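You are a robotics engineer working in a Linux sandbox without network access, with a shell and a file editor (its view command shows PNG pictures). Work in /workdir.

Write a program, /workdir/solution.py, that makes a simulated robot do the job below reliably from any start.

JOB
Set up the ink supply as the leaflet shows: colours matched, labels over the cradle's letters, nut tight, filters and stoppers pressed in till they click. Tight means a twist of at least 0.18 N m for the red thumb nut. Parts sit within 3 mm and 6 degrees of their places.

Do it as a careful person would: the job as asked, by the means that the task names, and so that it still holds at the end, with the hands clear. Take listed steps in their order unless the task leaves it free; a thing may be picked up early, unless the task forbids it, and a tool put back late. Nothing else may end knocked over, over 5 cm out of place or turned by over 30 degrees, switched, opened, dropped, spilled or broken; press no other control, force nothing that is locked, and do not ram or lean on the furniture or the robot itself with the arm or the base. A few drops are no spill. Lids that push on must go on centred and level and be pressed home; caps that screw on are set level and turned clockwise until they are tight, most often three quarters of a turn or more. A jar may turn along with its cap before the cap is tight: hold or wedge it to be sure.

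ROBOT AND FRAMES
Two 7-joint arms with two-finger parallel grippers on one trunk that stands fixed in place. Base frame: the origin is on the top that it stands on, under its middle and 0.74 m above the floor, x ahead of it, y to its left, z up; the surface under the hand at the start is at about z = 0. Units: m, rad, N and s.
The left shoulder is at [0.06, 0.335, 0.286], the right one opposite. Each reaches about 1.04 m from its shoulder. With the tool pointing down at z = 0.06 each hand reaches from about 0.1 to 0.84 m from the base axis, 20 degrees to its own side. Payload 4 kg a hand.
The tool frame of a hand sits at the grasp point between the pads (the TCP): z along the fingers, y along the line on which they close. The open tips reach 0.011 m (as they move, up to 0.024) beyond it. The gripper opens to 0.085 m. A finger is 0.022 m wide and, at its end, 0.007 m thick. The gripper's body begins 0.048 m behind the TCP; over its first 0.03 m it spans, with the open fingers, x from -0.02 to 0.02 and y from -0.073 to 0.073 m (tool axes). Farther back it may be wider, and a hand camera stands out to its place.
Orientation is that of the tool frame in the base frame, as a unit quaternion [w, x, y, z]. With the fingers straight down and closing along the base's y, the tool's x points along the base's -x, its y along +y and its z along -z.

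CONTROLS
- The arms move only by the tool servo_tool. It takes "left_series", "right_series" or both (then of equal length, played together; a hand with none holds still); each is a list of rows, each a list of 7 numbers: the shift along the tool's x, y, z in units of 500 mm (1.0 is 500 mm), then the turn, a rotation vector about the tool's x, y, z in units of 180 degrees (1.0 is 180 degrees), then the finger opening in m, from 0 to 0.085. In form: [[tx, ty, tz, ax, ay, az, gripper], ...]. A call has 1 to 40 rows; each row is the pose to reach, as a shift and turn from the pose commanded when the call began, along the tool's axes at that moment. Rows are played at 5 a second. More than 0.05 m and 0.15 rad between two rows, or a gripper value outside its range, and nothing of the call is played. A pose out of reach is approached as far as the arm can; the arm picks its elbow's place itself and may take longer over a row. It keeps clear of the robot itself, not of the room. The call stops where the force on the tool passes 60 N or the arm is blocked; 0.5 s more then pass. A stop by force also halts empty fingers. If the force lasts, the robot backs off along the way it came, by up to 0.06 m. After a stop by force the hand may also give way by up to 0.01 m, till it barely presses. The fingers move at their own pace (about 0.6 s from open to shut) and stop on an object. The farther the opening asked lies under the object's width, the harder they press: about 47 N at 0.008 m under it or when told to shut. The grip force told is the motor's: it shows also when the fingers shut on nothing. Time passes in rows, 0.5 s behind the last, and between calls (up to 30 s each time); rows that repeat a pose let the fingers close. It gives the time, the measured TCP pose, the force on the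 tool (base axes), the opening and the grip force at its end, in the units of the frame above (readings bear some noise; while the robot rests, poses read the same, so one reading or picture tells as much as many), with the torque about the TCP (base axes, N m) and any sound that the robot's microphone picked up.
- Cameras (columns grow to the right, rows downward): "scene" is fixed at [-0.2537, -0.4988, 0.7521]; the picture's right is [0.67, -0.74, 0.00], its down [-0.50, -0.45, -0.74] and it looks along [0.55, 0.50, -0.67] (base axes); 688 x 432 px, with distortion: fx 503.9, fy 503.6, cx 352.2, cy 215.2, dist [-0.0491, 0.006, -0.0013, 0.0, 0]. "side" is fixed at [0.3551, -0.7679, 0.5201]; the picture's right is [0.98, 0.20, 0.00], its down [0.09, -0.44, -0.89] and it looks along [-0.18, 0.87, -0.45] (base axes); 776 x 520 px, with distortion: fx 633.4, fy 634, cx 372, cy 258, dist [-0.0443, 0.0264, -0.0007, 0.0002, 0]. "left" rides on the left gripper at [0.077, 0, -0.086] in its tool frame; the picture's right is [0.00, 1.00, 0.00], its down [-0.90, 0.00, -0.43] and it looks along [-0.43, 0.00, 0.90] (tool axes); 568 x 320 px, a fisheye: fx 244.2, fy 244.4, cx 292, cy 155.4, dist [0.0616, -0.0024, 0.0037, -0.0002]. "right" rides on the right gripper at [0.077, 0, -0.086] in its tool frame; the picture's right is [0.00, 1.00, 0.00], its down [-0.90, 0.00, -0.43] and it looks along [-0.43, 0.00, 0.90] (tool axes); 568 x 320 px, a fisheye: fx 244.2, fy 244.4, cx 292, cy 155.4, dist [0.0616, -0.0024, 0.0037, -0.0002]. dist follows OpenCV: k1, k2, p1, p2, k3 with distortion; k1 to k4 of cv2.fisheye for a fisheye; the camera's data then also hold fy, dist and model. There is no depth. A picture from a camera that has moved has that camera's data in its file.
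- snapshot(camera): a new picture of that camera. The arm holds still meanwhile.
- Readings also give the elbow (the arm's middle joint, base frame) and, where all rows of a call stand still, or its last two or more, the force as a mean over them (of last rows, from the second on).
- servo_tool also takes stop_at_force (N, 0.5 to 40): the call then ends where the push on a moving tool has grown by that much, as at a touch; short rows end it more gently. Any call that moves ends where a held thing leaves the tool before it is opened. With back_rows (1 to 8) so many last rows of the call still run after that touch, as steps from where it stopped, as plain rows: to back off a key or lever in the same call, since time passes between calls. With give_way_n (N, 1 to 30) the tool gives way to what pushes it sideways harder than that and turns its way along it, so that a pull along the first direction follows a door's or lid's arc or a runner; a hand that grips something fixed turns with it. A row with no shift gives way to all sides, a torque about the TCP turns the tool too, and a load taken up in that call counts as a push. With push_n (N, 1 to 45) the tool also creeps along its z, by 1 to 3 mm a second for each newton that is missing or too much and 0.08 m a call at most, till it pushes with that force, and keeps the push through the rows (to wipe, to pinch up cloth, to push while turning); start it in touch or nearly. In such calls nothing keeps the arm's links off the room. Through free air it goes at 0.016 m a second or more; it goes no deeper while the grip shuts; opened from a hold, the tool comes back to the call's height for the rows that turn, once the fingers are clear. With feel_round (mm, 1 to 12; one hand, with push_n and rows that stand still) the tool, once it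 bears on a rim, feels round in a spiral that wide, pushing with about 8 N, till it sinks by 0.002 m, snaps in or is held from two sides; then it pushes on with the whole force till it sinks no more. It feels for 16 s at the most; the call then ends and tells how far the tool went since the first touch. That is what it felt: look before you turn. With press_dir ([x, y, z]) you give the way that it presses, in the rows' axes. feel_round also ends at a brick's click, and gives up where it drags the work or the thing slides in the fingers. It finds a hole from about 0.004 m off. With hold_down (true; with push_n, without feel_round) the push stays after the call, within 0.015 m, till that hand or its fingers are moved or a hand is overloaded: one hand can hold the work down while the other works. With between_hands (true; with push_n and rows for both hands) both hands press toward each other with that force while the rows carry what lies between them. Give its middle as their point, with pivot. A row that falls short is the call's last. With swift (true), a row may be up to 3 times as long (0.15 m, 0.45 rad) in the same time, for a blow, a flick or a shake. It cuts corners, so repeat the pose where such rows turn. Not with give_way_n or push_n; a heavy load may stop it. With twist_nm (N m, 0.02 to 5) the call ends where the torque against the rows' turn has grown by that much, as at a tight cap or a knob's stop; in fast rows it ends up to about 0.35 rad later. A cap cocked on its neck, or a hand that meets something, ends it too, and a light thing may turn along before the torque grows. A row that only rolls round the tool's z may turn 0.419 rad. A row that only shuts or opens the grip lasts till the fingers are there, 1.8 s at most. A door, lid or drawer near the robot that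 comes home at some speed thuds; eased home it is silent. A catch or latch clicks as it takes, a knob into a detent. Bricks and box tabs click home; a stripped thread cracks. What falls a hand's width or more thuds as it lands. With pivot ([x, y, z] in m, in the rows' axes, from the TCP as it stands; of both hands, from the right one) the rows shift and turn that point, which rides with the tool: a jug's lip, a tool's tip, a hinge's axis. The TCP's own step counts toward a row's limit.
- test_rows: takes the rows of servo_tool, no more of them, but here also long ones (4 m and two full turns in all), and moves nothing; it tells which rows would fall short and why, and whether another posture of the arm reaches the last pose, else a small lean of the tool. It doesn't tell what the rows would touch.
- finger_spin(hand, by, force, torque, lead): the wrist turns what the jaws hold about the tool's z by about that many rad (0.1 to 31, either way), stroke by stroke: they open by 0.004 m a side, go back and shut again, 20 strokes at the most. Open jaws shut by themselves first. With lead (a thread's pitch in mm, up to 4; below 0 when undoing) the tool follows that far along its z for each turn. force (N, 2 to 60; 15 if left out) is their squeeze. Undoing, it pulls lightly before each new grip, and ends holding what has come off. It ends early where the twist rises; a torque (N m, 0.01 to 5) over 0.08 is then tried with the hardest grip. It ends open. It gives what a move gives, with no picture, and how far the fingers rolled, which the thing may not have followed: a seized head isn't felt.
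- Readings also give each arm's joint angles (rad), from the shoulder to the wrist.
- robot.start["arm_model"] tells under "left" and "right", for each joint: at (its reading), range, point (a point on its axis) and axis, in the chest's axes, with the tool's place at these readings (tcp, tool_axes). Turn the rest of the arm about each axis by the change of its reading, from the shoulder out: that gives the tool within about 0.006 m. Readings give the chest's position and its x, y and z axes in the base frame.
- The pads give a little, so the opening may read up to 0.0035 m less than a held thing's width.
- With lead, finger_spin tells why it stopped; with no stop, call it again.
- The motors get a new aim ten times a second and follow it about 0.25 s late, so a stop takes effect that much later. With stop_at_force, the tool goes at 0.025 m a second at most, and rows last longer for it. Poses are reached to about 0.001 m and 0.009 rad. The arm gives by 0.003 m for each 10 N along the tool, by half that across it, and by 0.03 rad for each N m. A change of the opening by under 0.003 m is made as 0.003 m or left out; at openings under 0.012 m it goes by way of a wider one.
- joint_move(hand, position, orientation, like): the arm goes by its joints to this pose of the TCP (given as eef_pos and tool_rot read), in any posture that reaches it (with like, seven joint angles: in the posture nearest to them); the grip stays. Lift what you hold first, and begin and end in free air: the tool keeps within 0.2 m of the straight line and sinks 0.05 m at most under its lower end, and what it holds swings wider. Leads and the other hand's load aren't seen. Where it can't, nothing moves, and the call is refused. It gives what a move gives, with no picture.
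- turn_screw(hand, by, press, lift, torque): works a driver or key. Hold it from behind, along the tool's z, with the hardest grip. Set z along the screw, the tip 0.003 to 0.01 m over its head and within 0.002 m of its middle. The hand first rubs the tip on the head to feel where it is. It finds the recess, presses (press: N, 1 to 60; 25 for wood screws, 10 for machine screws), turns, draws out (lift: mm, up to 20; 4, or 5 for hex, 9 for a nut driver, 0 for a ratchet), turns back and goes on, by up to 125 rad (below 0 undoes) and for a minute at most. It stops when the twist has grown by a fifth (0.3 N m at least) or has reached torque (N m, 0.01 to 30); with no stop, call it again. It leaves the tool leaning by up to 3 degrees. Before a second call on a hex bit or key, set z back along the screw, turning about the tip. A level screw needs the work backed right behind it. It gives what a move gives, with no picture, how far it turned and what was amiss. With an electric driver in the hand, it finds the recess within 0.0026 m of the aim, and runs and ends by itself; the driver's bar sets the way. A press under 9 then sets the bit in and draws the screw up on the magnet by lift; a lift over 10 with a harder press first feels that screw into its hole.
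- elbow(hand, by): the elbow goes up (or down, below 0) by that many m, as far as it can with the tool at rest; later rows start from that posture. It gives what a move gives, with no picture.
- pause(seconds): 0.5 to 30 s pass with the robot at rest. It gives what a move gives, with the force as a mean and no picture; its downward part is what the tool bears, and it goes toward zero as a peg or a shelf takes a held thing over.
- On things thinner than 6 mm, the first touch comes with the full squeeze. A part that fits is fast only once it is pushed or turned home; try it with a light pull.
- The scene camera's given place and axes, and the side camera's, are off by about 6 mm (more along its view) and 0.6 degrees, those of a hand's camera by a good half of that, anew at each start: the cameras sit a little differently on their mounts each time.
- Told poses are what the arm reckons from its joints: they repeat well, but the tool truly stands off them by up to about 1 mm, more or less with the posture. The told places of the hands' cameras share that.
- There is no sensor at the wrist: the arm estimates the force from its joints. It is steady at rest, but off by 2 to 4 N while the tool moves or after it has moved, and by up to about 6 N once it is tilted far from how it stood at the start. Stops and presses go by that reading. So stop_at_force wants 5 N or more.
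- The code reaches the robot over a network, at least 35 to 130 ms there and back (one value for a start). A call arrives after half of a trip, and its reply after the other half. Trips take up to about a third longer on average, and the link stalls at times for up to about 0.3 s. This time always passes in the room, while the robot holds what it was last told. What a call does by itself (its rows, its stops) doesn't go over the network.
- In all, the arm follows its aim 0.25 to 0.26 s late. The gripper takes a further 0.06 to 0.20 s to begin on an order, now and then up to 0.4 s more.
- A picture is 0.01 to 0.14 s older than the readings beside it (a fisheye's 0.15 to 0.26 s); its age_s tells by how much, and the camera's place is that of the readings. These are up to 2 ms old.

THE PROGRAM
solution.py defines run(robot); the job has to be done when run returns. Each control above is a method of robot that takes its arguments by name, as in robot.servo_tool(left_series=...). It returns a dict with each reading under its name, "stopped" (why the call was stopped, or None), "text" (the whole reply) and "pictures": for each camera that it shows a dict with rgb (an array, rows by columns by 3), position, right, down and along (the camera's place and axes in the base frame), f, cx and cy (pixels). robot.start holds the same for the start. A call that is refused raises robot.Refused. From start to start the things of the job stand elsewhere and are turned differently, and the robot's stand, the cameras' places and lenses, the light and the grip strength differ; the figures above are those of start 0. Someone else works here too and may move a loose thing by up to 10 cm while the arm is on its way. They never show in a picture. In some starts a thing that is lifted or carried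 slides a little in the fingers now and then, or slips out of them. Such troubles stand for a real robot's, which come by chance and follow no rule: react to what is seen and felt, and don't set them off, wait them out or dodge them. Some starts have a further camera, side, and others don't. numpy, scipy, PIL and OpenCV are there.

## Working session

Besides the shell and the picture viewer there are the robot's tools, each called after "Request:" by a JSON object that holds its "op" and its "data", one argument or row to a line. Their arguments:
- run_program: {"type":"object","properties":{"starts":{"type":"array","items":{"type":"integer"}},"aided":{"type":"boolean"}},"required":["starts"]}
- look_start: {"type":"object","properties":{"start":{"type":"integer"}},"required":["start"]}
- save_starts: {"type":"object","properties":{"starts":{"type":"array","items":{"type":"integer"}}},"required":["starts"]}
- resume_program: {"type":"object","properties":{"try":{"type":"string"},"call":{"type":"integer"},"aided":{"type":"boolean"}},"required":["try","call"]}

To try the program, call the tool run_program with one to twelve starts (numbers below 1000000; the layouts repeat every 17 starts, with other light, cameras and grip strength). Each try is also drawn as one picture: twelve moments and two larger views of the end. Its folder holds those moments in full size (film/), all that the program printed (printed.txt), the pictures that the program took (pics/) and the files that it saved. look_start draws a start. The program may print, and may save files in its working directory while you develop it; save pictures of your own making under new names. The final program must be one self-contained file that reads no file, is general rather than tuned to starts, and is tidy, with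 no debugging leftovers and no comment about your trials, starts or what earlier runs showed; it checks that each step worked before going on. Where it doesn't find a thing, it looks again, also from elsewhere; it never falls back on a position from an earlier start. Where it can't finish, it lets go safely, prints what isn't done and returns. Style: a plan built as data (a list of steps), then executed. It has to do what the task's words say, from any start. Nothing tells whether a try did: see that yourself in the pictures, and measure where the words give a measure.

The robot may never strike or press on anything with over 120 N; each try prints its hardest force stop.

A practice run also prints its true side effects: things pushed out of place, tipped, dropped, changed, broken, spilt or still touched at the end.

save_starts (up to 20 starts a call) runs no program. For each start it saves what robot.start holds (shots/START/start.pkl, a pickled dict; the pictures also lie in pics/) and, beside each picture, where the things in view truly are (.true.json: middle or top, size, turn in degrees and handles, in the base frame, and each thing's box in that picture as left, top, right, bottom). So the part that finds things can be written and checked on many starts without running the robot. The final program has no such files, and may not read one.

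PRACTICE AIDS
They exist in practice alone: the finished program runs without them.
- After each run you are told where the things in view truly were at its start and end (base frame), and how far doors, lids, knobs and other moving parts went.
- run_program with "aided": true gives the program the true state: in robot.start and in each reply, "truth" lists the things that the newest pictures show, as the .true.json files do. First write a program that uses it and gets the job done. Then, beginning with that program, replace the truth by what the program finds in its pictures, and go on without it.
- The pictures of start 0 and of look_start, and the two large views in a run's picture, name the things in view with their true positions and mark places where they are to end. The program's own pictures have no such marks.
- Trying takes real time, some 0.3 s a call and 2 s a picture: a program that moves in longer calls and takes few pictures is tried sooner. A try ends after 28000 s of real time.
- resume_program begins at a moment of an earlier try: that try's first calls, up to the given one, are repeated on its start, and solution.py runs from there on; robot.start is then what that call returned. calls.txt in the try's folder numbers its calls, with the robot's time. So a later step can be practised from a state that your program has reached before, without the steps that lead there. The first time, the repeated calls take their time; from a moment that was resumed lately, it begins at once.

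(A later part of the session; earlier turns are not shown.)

```bash
cd /workdir && cat src/f_pilot.py
```

```text
# ---------------------------------------------------------------- moving about

CRUISE = 0.165      # the hand and its load cross the table no lower than this
# Directions in which the camera of an upright hand sees past the fingers.
SIGHTS = unit([(0.1, -0.5, -1), (0.1, 0.5, -1), (0, 0, -1), (0.62, 0, -1), (0.45, -0.45, -1), (0.45, 0.45, -1)])


def hand_body(opening, load=None, hold=None):
    hand = finger_body(int(round(opening / MM))) + WRIST_BODY
    return hand if load is None else hand + shape_body(load.kind.shape).placed(hold)


def raised(pose, hand, extra=0.0):
    """The pose lifted straight up to where the hand may cross the table."""
    return pose.shifted(Z * (max(CRUISE - pose(hand.points)[:, 2].min(), 0) + extra))


def eye_pose(target, distance, heading, pitch, aside):
    """The tool pose whose camera looks at the target, pitched from straight down toward the heading.

    The target shows `aside` rad from the picture's middle, away from the fingers."""
    sight = turn(Z * heading) @ turn(-pitch * Y)
    lean = np.arcsin(-CAMERA_MOUNT.R[0, 2]) - aside
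    R = sight @ turn(lean * Y) @ DOWN
    return Pose(R, target + distance * sight[:, 2] - R @ CAMERA_MOUNT.p)


class Pilot:
    """Takes the hands from place to place, one at a time, clear of everything known."""

    def __init__(self, robot, bench):
        self.link, self.bench = Link(robot), bench
        self.arms = [Arm(self.link, hand) for hand in HANDS]
        self.crew = list(self.arms)     # the arms that can reach the work
        self.active = None
        self.snags = []                 # (arm, pose) of aims that were not reached

    @property
    def carrier(self):
        """The arm that holds a part, if any."""
        return next((arm for arm in self.arms if arm.load), None)

    def other(self, arm):
        return self.arms[arm is self.arms[0]]

    def park_pose(self, arm):
        side = np.sign(arm.chain.shoulder[1])
        return Pose(turn(-Z * side * 2.6) @ DOWN, (0.2, side * 0.72, 0.3))

    def ease(self, arm, pose, hand, before):
        """How awkward it is to come down on this pose from the joint angles `before`, and the angles there."""
        q, strain = arm.chain.postures(pose)
        snags = sum(other is arm and np.less(pose.gap(snag), (0.03, 0.15)).all() for other, snag in self.snags)
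        costs = strain + 0.15 * np.abs(q - before).max(1, initial=0) + 2 * snags
        for k in np.argsort(costs)[:3]:
            if arm.chain.follow(q[k], pose, raised(pose, hand)) is not None:
                return costs[k], q[k]
        return np.inf, before

    def engage(self, arm):
        """Put the other arm aside before this one works."""
        if self.active is not arm:
            self.park(self.other(arm))
            self.active = arm

    def park(self, arm):
        if arm.pose.gap(self.park_pose(arm))[0] > 0.02:
            self._travel(arm, self.park_pose(arm))

    def travel(self, arm, target, opening=None, onward=None):
        """Bring the tool to a pose in free air, in a posture from which it can go on to `onward`."""
        self.engage(arm)
        with self.noting_snag(arm, onward or target):
            self._travel(arm, target, opening, onward)

    @contextmanager
    def noting_snag(self, arm, pose):
        """Make the pose less welcome from now on if the work there goes wrong, other than by a dropped load."""
        try:
            yield
        except Trouble:
            self.snags += [(arm, pose)] * (arm.holds or not arm.load)
            raise

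    def _travel(self, arm, target, opening=None, onward=None):
        opening = arm.opening if opening is None else opening
        hand = hand_body(max(arm.width, opening), arm.load, arm.hold)
        other = self.other(arm)
        obstacles = self.bench.obstacles(arm.load, min(target.p, arm.pose.p, key=lambda p: p[2])) + body(other.chain.limbs(other.joints), 0.1)
        if not self._straight(arm, target, onward or target, hand, obstacles):
            start, route = self._route(arm, target, onward or target, hand, obstacles)
            if start.gap(arm.pose)[0] > 0.004:
                self._expect(arm, arm.glide(start), start)
            for end, last in route:
                for pose, posture in arm.chain.stages(arm.joints, last) + [(end, last)]:
                    self._sweep(arm, pose, posture)
        self._expect(arm, arm.glide(target, opening, rest=3), target)

    def _sweep(self, arm, pose, posture):
        """A move by the joints, made in halves if it is refused as a whole."""
        try:
            reply = arm.sweep(pose, posture)
        except Trouble:
            if np.abs(posture - arm.joints).max() < 0.3:
                raise
            middle = (posture + arm.joints) / 2
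            self._sweep(arm, arm.chain.place(middle)[2], middle)
            return self._sweep(arm, pose, posture)
        self._expect(arm, reply, pose)

    @staticmethod
    def _expect(arm, reply, pose):
        distance, turning = arm.pose.gap(pose)
        if reply["stopped"] or distance > 0.008 or turning > 0.06:
            raise Trouble(f"the {arm.hand} hand fell short of its aim ({reply['stopped'] or 'out of reach'})")

    @staticmethod
    def _straight(arm, target, onward, hand, obstacles):
        """Whether a short straight move will do."""
        start = arm.pose
        distance, turning = start.gap(target)
        if distance > 0.35 or turning > 1.1:
            return False
        q = arm.chain.follow(arm.joints, start, target)
        if q is None or arm.chain.follow(q, target, onward) is None:
            return False
        shares = np.linspace(0, 1, 3 + int(distance / 0.015 + turning / 0.1))
        gaps = [obstacles.gap(hand.placed(between(start, target, share))) for share in shares]
        return min(gaps) >= min(0.015, gaps[0] - 0.001, gaps[-1] - 0.001)

    def _route(self, arm, target, onward, hand, obstacles):
        """Where to rise to, and the moves by the joints that lead from there to above the target."""
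        def lifts(pose, q, origin):
            """The places over the pose that can be reached straight from the origin."""
            heights = [raised(pose, hand, extra) for extra in (0, 0.06, 0.14)]
            heights += [between(pose, heights[0], 0.6), pose]
            found = [(high, q if high.gap(origin)[0] < 0.004 else arm.chain.follow(q, origin, high)) for high in heights]
            return [(rank, high, top) for rank, (high, top) in enumerate(found) if top is not None]

        postures, strain = arm.chain.postures(onward)
        costs = strain + 0.15 * np.abs(postures - arm.joints).max(1, initial=0)
        ways = [(costs[k] + 0.2 * (rank + other_rank), start, first, end, last)
                for rank, start, first in lifts(arm.pose, arm.joints, arm.pose)
                for k in np.argsort(costs)[:9:2] for other_rank, end, last in lifts(target, postures[k], onward)]
        ways.sort(key=lambda way: way[0])
        for detour in (False, True):
            for _, start, first, end, last in ways[:12 if detour else 40]:
                for stops in self._waypoints(arm, first, last) if detour else [[]]:
                    route = stops + [(end, last)]
                    legs = zip([first] + [q for _, q in route], [q for _, q in route])
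                    if all(self._sweep_is_clear(arm.chain, a, b, hand, obstacles) for a, b in legs):
                        return start, route
        raise Trouble(f"no clear way for the {arm.hand} arm")

    @staticmethod
    def _waypoints(arm, first, last):
        """Single stops high over the table, those on the shortest detours first."""
        side, stops = np.sign(arm.chain.shoulder[1]), []
        for y, spin in itertools.product((-0.1, 0.15, 0.4), spins(6)):
            pose = Pose(spin.R @ DOWN, (0.33, side * y, 0.36))
            q, strain = arm.chain.postures(pose)
            stops += [(np.abs(q[k] - first).max() + np.abs(q[k] - last).max(), pose, q[k]) for k in np.argsort(strain)[:1]]
        return [[stop[1:]] for stop in sorted(stops, key=lambda stop: stop[0])[:6]]

    @staticmethod
    def _sweep_is_clear(chain, a, b, hand, obstacles):
        def room(joints, _, tool):
            forearm = obstacles.solids.distance(np.linspace(joints[3], joints[5], 5)).min() - 0.06
            return min(obstacles.gap(hand.placed(tool)), forearm)

        placed = [chain.place(q) for q in np.linspace(a, b, 3 + int(np.abs(b - a).max() / 0.08))]
        needed = np.clip(min(room(*placed[0]), room(*placed[-1])) - 0.003, 0.004, 0.025)
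        return all(room(*place) >= needed for place in placed)

    def watch(self, target, distances, but=None, wish=lambda sights: 0):
        """Two pictures of a point from directions well apart, taken with the hand upright where that is easiest.

        `wish` gives a further cost for the directions of sight."""
        hand, obstacles, screens = hand_body(OPEN), self.bench.obstacles(), self.bench.screens(but)
        options = []
        for arm, distance, spin in itertools.product(self.crew, distances, spins(12)):
            R, sights = spin.R @ DOWN, spin(SIGHTS)
            poses = [Pose(R, target - distance * sight - R @ CAMERA_MOUNT.p) for sight in sights]
            costs = [self.ease(arm, pose, hand, arm.joints)[0] + 3 * screens.hide(pose(CAMERA_MOUNT.p), [target])[0]
                     for pose in poses]
            for picks in map(list, itertools.combinations(range(len(poses)), 2)):
                narrow = max(1 - angle(*sights[picks]), 0)
                cost = max(costs[k] for k in picks) + 2.5 * narrow + wish(sights[picks]) + 15 * distance
                options.append((cost + 0.8 * (arm is not self.active), arm, [poses[k] for k in picks]))
        is_free = lru_cache(None)(lambda pose: obstacles.gap(hand.placed(pose)) > 0.02)
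        for cost, arm, poses in sorted(options, key=lambda option: option[0]):
            if cost < np.inf and all(map(is_free, poses)):
                poses.sort(key=lambda pose: pose.gap(arm.pose)[0])
                return [self.look_from(arm, pose, poses[-1]) for pose in poses]
        views = [view for heading in (0, 90, 180, 270)
                 for view in self.gaze(target, distances[1], [(heading + aside, 25) for aside in (0, 30, -30)])]
        if len(views) < 2:
            raise Trouble("no place from which to look")
        return views

    def gaze(self, target, distance, ways, arms=None, aside=0.18, screens=None):
        """A list with one picture centred on the target, by the easiest (heading, pitch); empty if none can be had."""
        arms = [self.carrier] if self.carrier else arms or self.crew
        obstacles, screens, options = self.bench.obstacles(), screens or Solids(), []
        for arm, (rank, (heading, pitch)) in itertools.product(arms, enumerate(ways)):
            hand, pose = arm.body(OPEN), eye_pose(target, distance, heading * DEG, pitch * DEG, aside)
            if obstacles.gap(hand.placed(pose)) > 0.012 and not screens.hide(pose(CAMERA_MOUNT.p), [target])[0]:
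                cost = self.ease(arm, pose, hand, arm.joints)[0] + 0.5 * rank + 0.8 * (arm is not self.active)
                options += [(cost, arm, pose)] * int(cost < np.inf)
        for _, arm, pose in sorted(options, key=lambda option: option[0])[:3]:
            with suppress(Trouble):
                return [self.look_from(arm, pose)]
        return []

    def look_from(self, arm, pose, onward=None):
        self.travel(arm, pose, None if arm.load else OPEN, onward)
        view = arm.look()
        if arm.load:
            view.fingers += arm.load.kind.shape.solids.grown(3 * MM).placed(arm.load_pose)
        return view
```

```bash
cd /workdir && cat src/g_grips.py
```

```text
# ---------------------------------------------------------------- choosing how to move a part

@dataclass(eq=False)
class Grip:
    tool: Pose              # the tool in the part's frame
    width: float
    cost: float
    final: bool = True      # whether the part can be fitted in this grip, not just moved
    margin: float = 0.012   # how much wider the fingers are on their way to the part
    give: float = 0.0       # how much narrower the part may get by turning between them

    @property
    def opening(self):
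        return self.width + self.margin


@dataclass
class Transfer:
    cost: float = np.inf
    arm: Arm = None
    start: Pose = None
    grip: Grip = None
    goal: Pose = None
    final: bool = False     # whether the goal is the part's seat, or only a rest on the way


def stances(kind, pose):
    """The frames that describe the part equally well; a lying round part has its x upward."""
    if kind in (BAR, NUT) and pose.R[2, 2] < 0:
        pose = pose @ OVERTURN
    if not kind.round:
        return [pose]
    if lies(pose):
        return [pose @ upright((0, 0, 0), np.arctan2(pose.R[2, 1], pose.R[2, 0]))]
    return [pose @ spin for spin in spins(12)]


def grips_at(tips, pointing, closing, width, cost, *more):
    """The two grips, camera to either side, that put the middle between the finger tips at `tips`."""
    return [Grip(Pose(np.c_[np.cross(y, pointing), y, pointing], tips - pointing * tip_reach(width)), width, cost, *more)
            for y in (closing, -closing)]


def leaning_grips(kind, lean, along, corner, cost):
    """Grips across a round part with the hand leaning from its z toward its x.

    The edge of the tips crosses the axis `along` it toward -z, `corner` from that edge's far end."""
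    pointing, edge = -np.cos(lean) * Z - np.sin(lean) * X, np.cos(lean) * X - np.sin(lean) * Z
    return grips_at(-along * Z + (11 * MM - corner) * edge, pointing, Y, 2 * kind.radius, cost)


@lru_cache(None)
def lying_grips(kind):
    """Grips from the upper end of a plug that lies on its side; they let it be stood up."""
    grips = []
    for lean in np.array([33, 41, 50]) * DEG:
        for along, spare, cost in ((2.2, 2, 0.8), (2.2, 3.5, 1.4), (0, 2, 2.3)):
            corner = (kind.radius - spare * MM) / np.cos(lean)
            beyond = max(corner - 22 * MM, 0) * np.sin(lean)
            grips += leaning_grips(kind, lean, along * MM + beyond, corner, cost + abs(lean - 40 * DEG))
    return grips


@lru_cache(None)
def standing_grips(kind):
    if kind is NUT:
        return [leaning_grips(kind, 0, along * MM, 11 * MM, 0.3 * (4 - along))[0] for along in (4, 1)]
    return [grip for lean, along, corner in ((0, 2.2, 11), (0.3, 2, 17), (0.55, 1, 17.5))
            for grip in leaning_grips(kind, lean, along * MM, corner * MM, 2 * lean)]


def pinches(kind, pose):
    """Grips from any side on a round part, however it lies; they are good only for moving it."""
    points, grips, up = kind.shape.solids.skin(0.001), [], pose.R[2]
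    for heading in np.arange(0, 180, 15) * DEG:
        closing = turn(up * heading) @ unit(np.cross(up, Z) if lies(pose) else np.cross(up, X))
        across = points @ closing
        width = np.ptp(across)
        touches = np.array([points[side * across > (side * across).max() - 0.4 * MM].mean(0) for side in (1, -1)])
        skew = angle(touches[0] - touches[1], closing)
        for lean in np.array([0, 15, -15, 28, -28, 40, -40, 52, -52]) * DEG if skew < 0.5 else []:
            pointing = turn(closing * lean) @ -up
            edge = np.cross(closing, pointing)
            play = 8.5 * MM - np.ptp(touches @ edge) / 2
            for depth, aside, margin in itertools.product((4.5, 2.7), (0, 1, -1), (12, 7)):
                tips = touches.mean(0) + pointing * (np.ptp(touches @ pointing) / 2 + depth * MM) + aside * play * edge
                cost = 2 + 3 * skew + abs(lean) + 0.7 * abs(aside) + 0.4 * (4.5 - depth) + 0.2 * (12 - margin)
                grips += grips_at(tips, pointing, closing, width, cost, False, margin * MM, width - 2 * kind.radius)
    return grips


@lru_cache(None)
def tank_grips():
    """By the upper end, to fit it; or anywhere else, from any side, to move it."""
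    grips, ways = [], ((Y, 0.048), (X, 0.030))
    for (closing, width), lean, depth in itertools.product(ways, np.arange(-60, 61, 15) * DEG, (24, 14, 5)):
        pointing = turn(closing * lean) @ -Z
        grips += grips_at((28 * Z + depth * pointing) * MM, pointing, closing, width, 2 * abs(lean) + (24 - depth) / 12)
    for (closing, width), lean, z in itertools.product(ways, np.arange(0, 360, 22.5) * DEG, (0, 18, -18, 36, -36)):
        pointing = turn(closing * lean) @ -Z
        for depth, margin in ((10, 12), (-2, 12), (-2, 7), (-13, 12))[:4 if closing is X else 3]:
            cost = 1 + abs(z) / 24 + (10 - depth) / 20 + 0.2 * (12 - margin)
            tips = (z * Z + depth * pointing) * MM
            if abs(tips[2] - 0.006 * pointing[2]) < 0.038:
                grips += grips_at(tips, pointing, closing, width, cost, False, margin * MM)
    return grips


@lru_cache(None)
def bar_grips():
    """Across its width; or across its height, so as to tip it back when it lies on its side."""
    grips = []
    for x, lean in itertools.product((0, 0.02, -0.02, 0.053, -0.053), (0, 0.25, -0.25, 0.5, -0.5)):
        cost = 20 * abs(x) + 4 * abs(lean)
        grips += grips_at(x * X + (8 * abs(np.sin(lean)) - 3) * MM * Z, turn(Y * lean) @ -Z, Y, 0.014, cost)
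        for side in (Y, -Y):
            grips += grips_at(x * X + 2 * MM * side, turn(Z * lean) @ side, Z, 0.010, cost, False)
    return grips


def grips_for(kind, pose, final):
    """(frame, grip) for each grip on a part that has this pose; with `final`, only those that it can be fitted in."""
    frames = stances(kind, pose)
    if not kind.round:
        grips = tank_grips() if kind is TANK else bar_grips()
    elif lies(pose):
        grips = [] if kind is NUT else lying_grips(kind)
    else:
        grips = standing_grips(kind) if frames[0].R[2, 2] > 0 else []
    spare = [(frames[0], grip) for grip in pinches(kind, frames[0])] if kind.round and not final else []
    return [(frame, grip) for frame in frames for grip in grips if grip.final or not final] + spare


def rest_attitudes(kind, pose):
    """(cost, turn) for the ways in which a part may be put down, to be taken afresh."""
    if kind in PLUGS:
        return [(0, spin.R @ turn(-Y * np.pi / 2)) for spin in spins(10)]
    if kind is NUT:
        return [(0, spin.R @ R) for spin in spins(8) for R in (np.eye(3), OVERTURN.R)]
    rests = [(0, spin.R) for spin in spins(8)]
    if kind is TANK and pose.R[2, 2] < 0.8:
        axis = np.argmax(np.abs(pose.R[2, :2]))
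        rests += [(2, spin.R @ swing(pose.R[:, axis] * np.sign(pose.R[2, axis]), Z) @ pose.R) for spin in spins(8)]
    if kind is BAR and lies(pose):
        rests += [(2, spin.R @ turn(X * roll)) for spin in spins(4) for roll in (0.6, -0.6)]
    return rests


def crowding(obstacles, own, tool, grip):
    """How tight it is for the hand to come down to a grip, or to leave it; infinite where it would touch."""
    room = obstacles.gap(hand_body(grip.width).placed(tool))
    for lift in (0, 0.015, 0.035, 0.06):
        if room < 1.2 * MM:
            return np.inf
        hand = hand_body(grip.opening).placed(tool.shifted(lift * Z))
        room = min(room, obstacles.gap(hand), own.gap(hand))
    return np.inf if room < 1.2 * MM else max(1 - room / 0.004, 0)


class Planner:
    """Chooses the arm, the grip and the goal for the next move of one part."""

    def __init__(self, pilot, bench, part):
        self.pilot, self.bench, self.part = pilot, bench, part
        self.obstacles, self.body = bench.obstacles(part), shape_body(part.kind.shape)
        turns = spins({TANK: 1, BAR: 2, NUT: 12}.get(part.kind, 24))
        self.seat = bench.place_of(part)
        self.seats = [(0, self.seat @ spin) for spin in turns]
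        if part.kind in PLUGS:      # a plug may be let go half way in, where the fingers cannot follow it
            self.seats += [(4, pose.shifted(3.7 * MM * Z)) for _, pose in self.seats]
        self.seating = lru_cache(None)(lambda arm, grip: self.placing(arm, grip, self.seats, arm.joints))

    def plan(self, afresh=False):
        """The move to the part's seat, or else to a rest from where that is possible."""
        best = Transfer() if afresh else self.fitting(self.ways(True))
        if best.cost > 6:
            ways = self.ways(False)
            for rests in self.rests() if ways else []:
                best = min(best, self.resting(ways, rests), key=lambda move: move.cost)
                if best.cost < ways[0][0] + 7:
                    break
        if best.arm is None:
            raise Trouble(f"no way of moving the {self.part.name} is clear")
        return best

    def in_place(self, grip):
        """How to get at the part with this grip where it sits in its seat."""
        frames = [(0, self.seat.shifted(Z * (self.part.pose.p[2] - self.seat.p[2])) @ spin) for spin in spins(12)]
        moves = []
        for arm in self.pilot.crew:
            cost, frame = self.placing(arm, grip, frames, arm.joints)
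            moves.append(Transfer(cost + 0.8 * (arm is not self.pilot.active), arm, frame, grip))
        best = min(moves, key=lambda move: move.cost)
        if best.start is None:
            raise Trouble(f"the {self.part.name} cannot be got at")
        return best

    def ways(self, final):
        """The ways of having the part in a hand: as it is held already, or else by taking it where it lies."""
        arm = self.pilot.carrier
        if arm is None:
            return self.pickings(self.part.pose, final)
        grip = replace(arm.grasp, tool=arm.hold.inv())
        return [(0, arm, None, grip, arm.joints)] * (grip.final or not final)

    def pickings(self, pose, final):
        """(cost, arm, start, grip, joint angles) for each way of taking the part at this pose, easiest first."""
        obstacles, own = self.bench.obstacles(self.part, pose.p), self.body.placed(pose)
        ways = []
        for start, grip in sorted(grips_for(self.part.kind, pose, final), key=lambda item: item[1].cost):
            tool = start @ grip.tool
            arms = [arm for arm in self.pilot.crew if tool.R[2, 2] < -0.3 and len(arm.chain.postures(tool)[0])]
            cost = grip.cost + crowding(obstacles, own, tool, grip) if arms else np.inf
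            for arm in arms if cost < np.inf else []:
                strain, q = self.pilot.ease(arm, tool, hand_body(grip.width), arm.joints)
                ways += [(cost + strain + 0.8 * (arm is not self.pilot.active), arm, start, grip, q)] * int(strain < np.inf)
            if len(ways) > 400:
                break
        return sorted(ways, key=lambda way: way[0])

    def placing(self, arm, grip, goals, before, best=(np.inf, None)):
        """The easiest of the (cost, pose) goals for the part held in this grip, with its whole cost."""
        hand = hand_body(grip.width, self.part, grip.tool.inv())
        for cost, goal in goals:
            tool = goal @ grip.tool
            if cost < best[0] and tool.R[2, 2] < (-0.3 if lies(goal) else 0.1):
                cost += arm.chain.postures(tool)[1].min(initial=np.inf) / 2
                cost += crowding(self.obstacles, self.body.placed(goal), tool, grip) if cost < best[0] else 0
                cost += self.pilot.ease(arm, tool, hand, before)[0] / 2 if cost < best[0] else 0
                best = (cost, goal) if cost < best[0] else best
        return best

    def fitting(self, ways):
        """The best move to the seat by one of these ways of taking the part."""
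        best = Transfer()
        for cost, arm, start, grip, _ in ways:
            more, goal = self.seating(arm, grip) if cost < best.cost else (np.inf, None)
            if cost + more < best.cost:
                best = Transfer(cost + more, arm, start, grip, Pose(goal.R, self.seat.p), True)
        return best

    def resting(self, ways, rests):
        """The best move to one of the rests; the search ends once a few are known."""
        best, patience = Transfer(), np.inf
        for cost, arm, start, grip, q in ways:
            more, goal = self.placing(arm, grip, rests, q, (best.cost - cost, None))
            if goal is not None:
                best, patience = Transfer(cost + more, arm, start, grip, goal), min(patience, 40)
            patience -= 1
            if patience < 0:
                break
        return best

    def onward(self, pose):
        """What it would cost to fit the part from this pose; at most the price of yet another rest."""
        return min(self.fitting(self.pickings(pose, True)).cost, 10)

    def rests(self):
        """Lists of (cost, pose) at which the part may be put down, one list for each place."""
        kind, pose = self.part.kind, self.part.pose or self.pilot.carrier.load_pose
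        for spot in self.free_spots(pose.p):
            flat = [(cost, Pose(R, spot + Z * kind.height(R))) for cost, R in rest_attitudes(kind, pose)]
            flat = [(cost + self.onward(rest), rest) for cost, rest in flat]
            rests = [(cost + 400 * drop, rest.shifted(Z * drop)) for cost, rest in flat for drop in (0, 0.003, 0.006)]
            yield sorted(rests, key=lambda rest: rest[0])

    def free_spots(self, origin):
        """Places on the board with room round them, in easy reach and not far out of the way from the origin."""
        bench, spots = self.bench, []
        grid = bench.board([(x, y, BOARD_TOP) for x in np.arange(-0.1, 0.11, 0.02) for y in np.arange(-0.26, 0.27, 0.02)])
        room = (bench.screens(self.part) + bench.room() + BOARD.solids[1:].placed(bench.board)).distance(grid + 0.008 * Z)
        needed = min(np.linalg.norm(self.body.points, axis=1).max() + 0.008, 0.9 * room.max())
        remoteness = sum(np.linalg.norm(grid - point, axis=1) for point in ((0.4, 0, 0), origin, self.seat.p))
        for k in np.argsort(0.06 * remoteness - np.minimum(room, needed + 0.05)):
            if room[k] > needed and all(np.linalg.norm(grid[k] - spot) > 0.07 for spot in spots):
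                spots.append(grid[k])
        return spots[:4]
```

```bash
cd /workdir && cat src/h_finder.py
```

```text
# ---------------------------------------------------------------- finding things

SEEN = 0.22     # the least score of a fit that counts
LOW = 0.058     # what is spotted higher than this lies on top of something
LOOSE, FLAT = freedom(4, 8), freedom((4, 4, 0.2), (0.1, 0.1, 8))
NUDGES = np.array(list(itertools.product((-1, 0, 1), repeat=3)))
ANY_WAY = [(0, 0), (180, 0), (30, 15), (-30, 15), (90, 10), (-90, 10)]
# Distance and (heading, pitch) choices of the pictures that tell how a camera sits on its mount.
LENS_VIEWS = [(0.33, ANY_WAY), (0.2, [(0, 15), (-25, 25)]), (0.2, [(90, 25), (-90, 25), (60, 30), (-60, 30)]),
              (0.2, [(180, 15), (150, 10), (-150, 10)])]
LENS_VIEWS_AFAR = [(0.2, [(heading + aside, pitch) for pitch in (35, 48) for aside in (0, 12, -12)])
                   for heading in (-90, -50, -130, 90, 50, 130)]
# Rounds of searching: the camera's height, and the spots that it looks at, from the board's middle.
ROUNDS = [(0.3, [(0.01, 0.33), (-0.04, 0.17), (0.03, 0), (0.03, -0.17), (0.01, -0.34), (-0.11, -0.33), (-0.11, -0.16)]),
          (0.29, [(x, s * y) for x, s in ((0.1, 1), (-0.12, -1)) for y in (-0.4, -0.2, 0, 0.15, 0.3)]),
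          (0.38, [(x, s * y) for x, s in ((-0.25, 1), (0, -1), (0.18, 1)) for y in (-0.6, -0.3, 0, 0.3, 0.5)])]


class Finder:
    """Keeps the bench up to date from pictures."""

    def __init__(self, pilot, bench):
        self.pilot, self.bench = pilot, bench
        self.surveyed = False
        self.cradle_moved = False
        self.mirages = []       # places where a part seemed to be and was not

    def survey(self):
        """Find the board and the cradle, learn how the cameras sit, and find the parts; later only a moved cradle."""
        bench, pilot = self.bench, self.pilot
        if self.cradle_moved:
            self.find_cradle(self.sweep(*ROUNDS[0]))
            self.note_cradle(self.fit_cradle(bench.cradle, self.view_cradle()))
            self.cradle_moved = False
        if self.surveyed:
            return
        pilot.crew = list(pilot.arms)
        self.find_board()
        views = self.sweep(*ROUNDS[0])
        bench.board = (find_board(views) or Fit(bench.board, 0, 0)).pose
        self.find_cradle(views)
        for arm in (pilot.active, pilot.other(pilot.active)):
            views += self.tune_lens(arm, [view for view in views if view.lens is arm.lens])
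        self.read_letters(views)
        self.search(bench.parts, [view for view in views if any(view.lens is arm.lens for arm in pilot.crew)])
        self.surveyed = True

    def find_board(self):
        views = []
        for x, y in ((0.33, 0.15), (0.33, -0.3), (0.4, -0.05), (0.3, -0.6), (0.3, 0.5)):
            views += self.pilot.gaze(np.array([x, y, 0]), 0.52, ANY_WAY)
            fit = find_board(views) if len(views) > 1 else None
            if fit:
                self.bench.board = fit.pose
                return
        raise Trouble("the kit board is not to be seen")

    def sweep(self, height, spots):
        return [view for x, y in spots for view in self.pilot.gaze(self.bench.board.p + (x, y, 0), height, ANY_WAY)]

    def tune_lens(self, arm, earlier):
        """Calibrate this arm's camera on the cradle; an arm that cannot get there is left out of the work."""
        bench, middle = self.bench, self.bench.cradle((0, 0, 0.04))
        views = []
        for distance, ways in LENS_VIEWS + LENS_VIEWS_AFAR:
            views += self.pilot.gaze(middle, distance, ways, [arm]) if len(views) < 4 else []
        if len(views) < 3:
            self.pilot.crew = [other for other in self.pilot.crew if other is not arm]
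            return []
        things = [(CRADLE, bench.cradle, bench.screens(cradle=False)), (BOARD, bench.board, bench.screens())]
        bench.cradle, bench.board = (upright((*pose.p[:2], z), pose.yaw)
                                     for pose, z in zip(calibrate(arm.lens, views + earlier, things), (BOARD_TOP, 0)))
        return views

    def fit_cradle(self, guess, views):
        """The fit of the cradle from this guess, with the fitted parts taken along as screens."""
        shift = guess @ (self.bench.cradle or guess).inv()
        screens = sum((part.kind.shape.solids.placed(shift @ part.pose) for part in self.bench.parts if part.fitted), TRUNK)
        nearest = sorted(views, key=lambda view: view.pixel_size(guess.p))[:4]
        return refine(CRADLE, guess, nearest, freedom((8, 8, 0.3), (0.03, 0.03, 5)), screens, (6, 4, 3, 2, 2))

    def note_cradle(self, fit):
        """Follow the small shifts of the cradle, by a fit that is well borne out."""
        if fit.support > 0.4 and fit.count > 100:
            self.bench.move_cradle(fit.pose)

    def find_cradle(self, views):
        """Find the cradle by its slots or by a tank in it; its letters face the way they did, if that is known."""
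        bench = self.bench
        guesses = cradle_guesses(views, bench.board)
        if bench.cradle:
            guesses = [bench.cradle] + [g if g.R[:, 0] @ bench.cradle.R[:, 0] > 0 else g @ HALF_TURN for g in guesses]
        for tank in [part for part in bench.parts if part.fitted and part.kind is TANK and part.colour != "black"][:2]:
            for point, yaw in itertools.product(self.candidates(tank, views, [0.09], TRUNK)[:1], np.arange(-42, 43, 6)):
                guesses.append(upright((*point[:2], tank.pose.p[2]), bench.cradle.yaw + yaw * DEG) @ tank.seat.inv())
        best = max((self.fit_cradle(guess, views) for guess in guesses), key=lambda fit: fit.support)
        if best.support < 0.15:
            raise Trouble("the cradle is not to be seen")
        bench.move_cradle(best.pose)

    def read_letters(self, views):
        """Settle which long side of the cradle bears the coloured letters."""
        cradle, views = self.bench.cradle, list(views)
        for side in (90, -90, 60, -120, None):
            votes = letter_votes(cradle, views) - letter_votes(cradle @ HALF_TURN, views)
            if abs(votes) > 0.6:
                self.bench.cradle = cradle if votes > 0 else cradle @ HALF_TURN
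                return
            if side:
                ways = [(cradle.yaw / DEG + side + aside, pitch) for aside in (0, 30, -30) for pitch in (35, 22)]
                views += self.pilot.gaze(cradle((0, 0, 0.03)), 0.33, ways)
        raise Trouble("the cradle's letters are not to be seen")

    def search(self, wanted, views=None):
        """Look over the table, farther afield each round, till the wanted parts are found; check the rest as well."""
        bench, seen = self.bench, []
        for number, (height, spots) in enumerate(ROUNDS):
            seen += views if views and not number else self.sweep(height, spots)
            seen += [] if views or number else self.view_cradle()
            self.find_cradle(seen)
            for part in bench.parts:
                if part.pose and not part.fitted and 0 < self.confirm(part, seen, part.pose).support < 0.6 * SEEN:
                    part.pose = None
            self.spot_all(seen, wide=number > 0)
            if all(part.pose for part in wanted):
                return

    def spot_all(self, views, wide):
        """Big before small and coloured before black, since what is known no longer misleads; then once more."""
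        for parts in ([part for part in self.bench.parts if part.kind in kinds] for kinds in ((TANK,), (BAR, NUT), PLUGS)):
            for again, part in itertools.product((False, True), sorted(parts, key=lambda part: part.colour == "black")):
                if part.pose is None and all(arm.load is not part for arm in self.pilot.arms):
                    self.spot(part, views, wide, again)

    def spot(self, part, views, wide, thorough):
        """Take the best fit among the likely places; `thorough` first adds nearer pictures of the likeliest."""
        bench = self.bench
        known = bench.screens(part).grown(3 * MM) + (Solids() if wide else bench.room().grown(-0.01))
        heights = (0.025, 0.055, 0.085) if part.kind is TANK else (0.008, 0.017, 0.026, 0.06, 0.112, 0.124)
        points = self.candidates(part, views, heights, known)[:2 if thorough else 10 if wide else 6]
        for point, heading in itertools.product(points, (0, 120, -120)) if thorough else []:
            views += self.pilot.gaze(point, 0.25, [(heading + aside, 18) for aside in (0, 30, -30)])
        merit, seat = SEEN, [bench.place_of(part).p] if part.offered else []
        for point in seat + points:
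            fit = self.recognise(part, views, point, thorough)
            doubts = sum(other is part.kind and np.linalg.norm(place - fit.pose.p) < 0.015 for other, place in self.mirages)
            if fit.support * 0.7 ** doubts > merit:
                part.pose, merit = fit.pose, fit.support * 0.7 ** doubts
            if merit > 0.42:
                break

    def candidates(self, part, views, heights, known):
        """Points, likeliest first, at which the views agree on a patch of the part's colour outside what is known."""
        kind, board, cell = part.kind, self.bench.board.p, 0.003
        xs, ys = board[0] + np.arange(-0.45, 0.3, cell), board[1] + np.arange(-0.7, 0.6, cell)
        astray = np.hypot(np.maximum(np.abs(xs - board[0]) - 0.14, 0)[:, None], np.maximum(np.abs(ys - board[1]) - 0.31, 0))
        spread, found, room = (0.011 if kind in (TANK, BAR) else 0.004) / cell, [], self.bench.room().grown(-0.01)
        for z in heights:
            veils, votes, voices = known[known.tops > z] + self.bench.lookalikes(part), 0, 1.0
            for view in views:
                image, valid = view.plan_view(view.likeness(part.colour, kind.size), z, xs, ys, view.shadow(veils))
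                x, y, height = view.camera.p
                nearness = np.minimum(0.12 / ((xs[:, None] - x) ** 2 + (ys - y) ** 2 + (height - z) ** 2), 2)
                votes, voices = votes + image * valid * nearness, voices + valid * nearness
            patch, surroundings = (cv2.GaussianBlur((votes / voices) ** 2, (0, 0), k * spread) for k in (1, 3))
            merit = (patch - 0.7 * surroundings) / (1 + 4 * surroundings)
            for i, j in np.argwhere((merit == cv2.dilate(merit, np.ones((7, 7)))) & (merit > 0.012)):
                point = np.array([xs[i], ys[j], z])
                gap = known.distance([point])[0]
                if gap > -3 * MM and (z < LOW or part.fitted or gap < 0.4 * kind.size + 0.01):
                    found.append((merit[i, j] / (1 + astray[i, j] / 0.2 + 2 * (room.distance([point])[0] < 0)), point))
        points = []
        for _, point in sorted(found, key=lambda item: -item[0]):
            if all(np.linalg.norm(point - other) > kind.slack + 0.01 for other in points):
                points.append(point)
        return points

    def evidence(self, part, views, point):
        """The nearest views that show the point, each with its image of what speaks for the part and against it."""
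        screens, around = self.bench.screens(part), point + 0.4 * part.kind.slack * np.array([X, -X, Y, -Y, Z, 0 * Z])
        views, evidence = [view for view in views if view.sees(around, screens).sum() >= 3], []
        for view in sorted(views, key=lambda view: view.pixel_size(point))[:5]:
            image = view.likeness(part.colour, part.kind.size) - 0.4
            silent = in_front(view, screens, point) | (view.shadow(self.bench.lookalikes(part)) & (image > 0))
            evidence.append((view, image * ~silent))
        return evidence

    def scored(self, part, evidence, guess, stiffness):
        """The fit from this guess, scored by its edges and its colour together."""
        shape, views = part.kind.shape, [view for view, _ in evidence]
        reaches = (8, 6, 4, 3, 2, 2) if part.kind is TANK else (4, 3, 2.5, 2, 2)
        fit = refine(shape, guess, views, stiffness, self.bench.screens(part), reaches)
        return Fit(fit.pose, 1e-3 + fit.support * np.sqrt(max(coverage(shape, fit.pose, evidence), 0)), fit.count)

    def confirm(self, part, views, guess):
        """The fit from a pose at which the part has been seen; its score is zero if no view shows the place."""
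        evidence = self.evidence(part, views, guess.p)
        return self.scored(part, evidence, guess, freedom((2, 2, 0.3), (0.5, 0.5, 3))) if evidence else Fit(guess, 0.0, 0)

    def rested(self, kind, pose):
        """The pose laid exactly on the surface under it, or None if it is far from standing or lying flat there."""
        axis = np.argmax(np.abs(pose.R[2]))
        up = pose.R[:, axis] * np.sign(pose.R[2, axis])
        if kind.round and lies(pose):
            up = unit(Z - pose.R[:, 2] * pose.R[2, 2])
        R = swing(up, Z) @ pose.R
        heights = self.bench.levels(pose.p) + kind.height(R)
        z = heights[np.abs(heights - pose.p[2]).argmin()]
        return Pose(R, (*pose.p[:2], z)) if angle(up, Z) < 28 * DEG and abs(z - pose.p[2]) < 6 * MM else None

    def polished(self, part, evidence, guess):
        """The fit from this guess, or the one flat on the surface if that does about as well."""
        fit = self.scored(part, evidence, guess, LOOSE)
        flat = self.rested(part.kind, fit.pose)
        flat = flat and self.scored(part, evidence, flat, FLAT)
        return flat if flat and flat.support > 0.85 * fit.support else fit

    def recognise(self, part, views, point, thorough=False):
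        """The best fit of the part near the point, however it lies; if it is weak, `thorough` tries harder."""
        kind, evidence = part.kind, self.evidence(part, views, point)
        if len(evidence) < 2:
            return Fit(upright(point), 0.0, 0)
        floors = np.r_[self.bench.levels(point), 0.012]
        if point[2] > LOW:
            floors = np.r_[floors[floors > point[2] - kind.size], point[2] - np.linspace(0.003, kind.size / 2 + 0.005, 8)]
        guesses = silhouettes(kind.shape, kind.attitudes, point, kind.slack, floors, evidence)
        flat = list(filter(None, (self.rested(kind, guess) for guess in guesses if np.abs(guess.R[2]).max() > 0.99)))
        known = list(filter(None, (part.pose, part.offered and self.bench.place_of(part))))
        fits = [self.scored(part, evidence, guess, LOOSE) for guess in guesses[:6] + known]
        fits += [self.scored(part, evidence, guess, FLAT) for guess in flat[:3]]
        if thorough and max(fit.support for fit in fits) < 0.5:
            fits += [self.scored(part, evidence, guess.shifted(0.1 * kind.size * way), FLAT)
                     for guess in flat[:8] for way in (0 * X, X, -X, Y, -Y)]
            for step in (16 * DEG, 11 * DEG, 6 * DEG):
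                nearby = np.array([turn(step * way) @ guess.R for guess in guesses[:4] for way in NUDGES])
                guesses = silhouettes(kind.shape, nearby, point, kind.slack, floors, evidence)
                fits += [self.scored(part, evidence, guess, LOOSE) for guess in guesses[:3]]
        best = max(fits, key=lambda fit: fit.support).pose
        guesses = [best] + [pose @ twin for pose in (best, self.rested(kind, best)) if pose for twin in kind.twins]
        return max((self.polished(part, evidence, guess) for guess in guesses),
                   key=lambda fit: fit.support + (0.1 * self.label_votes(part, fit.pose, views) if kind is TANK else 0))

    def label_votes(self, tank, pose, views):
        return label_votes(pose, views, self.bench.screens(tank))

    def close_views(self, part):
        """Pictures of the part from close by; of a tank, such that a narrow side shows."""
        def wish(sights):
            return 4 * max(0.35 - np.abs(sights @ part.pose.R[:, 1]).max(), 0) * (part.kind is TANK)

        return self.pilot.watch(part.middle, (0.15, 0.19, 0.25) if part.kind.round else (0.2, 0.24, 0.3), part, wish)

    def locate(self, part):
        """Find out exactly how a loose part lies, searching for it if it is not where it was."""
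        for _ in range(4):
            if part.pose is None:
                self.search([part])
            if part.pose is None:
                break
            views = self.close_views(part)
            if np.linalg.norm(part.pose.p - self.bench.cradle.p) < 0.16:
                self.note_cradle(self.fit_cradle(self.bench.cradle, views))
            fit = self.recognise(part, views, part.middle, thorough=True)
            if fit.support > SEEN:
                moved = np.linalg.norm(fit.pose.p - part.pose.p) > 0.008
                part.pose = fit.pose
                if not moved:
                    return views + (self.tell_ends(part) if part.kind is FILTER else [])
            else:
                self.mirages.append((part.kind, part.pose.p))
                part.pose = None
        raise Trouble(f"the {part.name} is not to be found")

    def tell_ends(self, part):
        """Settle which end of a lying filter is the longer, chamfered one, from very close and side on."""
        axis, views, votes = part.pose.R[:, 2], [], 0.0
        heading, screens = np.arctan2(axis[1], axis[0]) / DEG, self.bench.screens(part)
        for distance, side in itertools.product((0.065, 0.085, 0.11), (90, -90)) if lies(part.pose) else []:
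            ways = [(heading + side + aside, pitch) for pitch in (35, 22, 5) for aside in (0, 20, -20)]
            for view in self.pilot.gaze(part.pose.p, distance, ways, aside=0.42, screens=screens):
                here, turned = (refine(part.kind.shape, part.pose @ twin, [view], freedom((2, 2, 0.5), (1, 1, 4)), screens,
                                       (7, 4, 3, 2, 2)) for twin in (Pose(), OVERTURN))
                views, votes = views + [view], votes + here.support - turned.support
            if len(views) >= 3 or len(views) and abs(votes) > 0.09:
                break
        if votes < 0:
            part.pose = part.pose @ OVERTURN
        return views

    def view_cradle(self):
        """Pictures of the cradle from its two long sides and from above."""
        cradle, views = self.bench.cradle, []
        for side, pitches in ((90, (40, 25)), (-90, (40, 25)), (0, (0, 12))):
            ways = [(cradle.yaw / DEG + side + aside, pitch) for aside in (0, 30, -30, 60, -60) for pitch in pitches]
            views += self.pilot.gaze(cradle((0, 0, 0.085)), 0.21, ways if side else ANY_WAY)
        return views

    def inspect(self, parts):
        """Look the fitted parts over, the doubtful ones from close by; returns those that are not in their seats."""
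        bench, views = self.bench, self.view_cradle()
        self.note_cradle(self.fit_cradle(bench.cradle, views))
        for part in parts:
            backward = part.kind is TANK and self.label_votes(part, part.pose, views) < 0
            if backward or self.confirm(part, views, part.pose).support < SEEN:
                part.fitted = False
                self.locate(part)
                if bench.sits(part, 3 * MM):
                    part.pose, part.fitted = bench.place_of(part), True
        return [part for part in parts if not part.fitted]

    def in_hand(self, arm, view):
        """See how the load really sits between the pads; it may have slid or turned there."""
        kind, tool, screens, fits = arm.load.kind, view.tool, self.bench.screens(), []
        stiffness, down = freedom((0.8, 0.4, 0.8), (0.5, 3, 0.5), tool.R), unit(-tool.R[2] * [1, 0, 1])
        slides = sorted(np.arange(-3 * MM, kind.size / 3, 3 * MM), key=abs)
        for tilt, aside, slide in itertools.product((0, 9, -9), (0, 3 * MM, -3 * MM), slides):
            start = Pose(turn(Y * tilt * DEG), slide * down + aside * np.cross(Y, down)) @ arm.hold
            anchor = start if slide > 7 * MM else arm.grasp.tool.inv()
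            fit = refine(kind.shape, tool @ anchor, [view], stiffness, screens, (4, 3, 2, 2), tool @ start)
            fits.append((fit.support * (1 - 0.65 * np.hypot(aside, slide) / kind.size - 0.005 * abs(tilt)), fit, anchor))
            if fits[-1][0] > 0.7:
                break
        _, fit, anchor = max(fits, key=lambda item: item[0])
        arm.hold, arm.grasp = tool.inv() @ fit.pose, replace(arm.grasp, tool=anchor.inv())
        return fit

    def base_in(self, view, arm):
        """The pose, as this view shows it, of the cradle or tank that the arm's load goes into."""
        bench, part = self.bench, arm.load
        load = part.kind.shape.solids.grown(1.5 * MM).placed(arm.load_pose)
        base = cradle = refine_round(3.5 * MM, CRADLE, bench.cradle, [view], freedom((2, 2, 0.7), (0.15, 0.15, 1)),
                                     bench.screens(cradle=False) + load, (7, 5, 3.5, 2.5, 2, 2))
        if part.base:
            guess = cradle.pose @ part.base.seat
            base = refine_round(2 * MM, TANK.shape, guess, [view], freedom((0.8, 0.8, 0.4), (0.2, 0.2, 0.7)),
                                bench.screens(part.base) + load, (4, 3, 2, 2))
            base = base if base.support > 0.33 else replace(cradle, pose=guess)
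        if base.support < 0.33 and cradle.count > 60:
            self.cradle_moved = True
            raise Trouble(f"the seat of the {part.name} is not where it was")
        self.note_cradle(cradle)
        return base.pose
```

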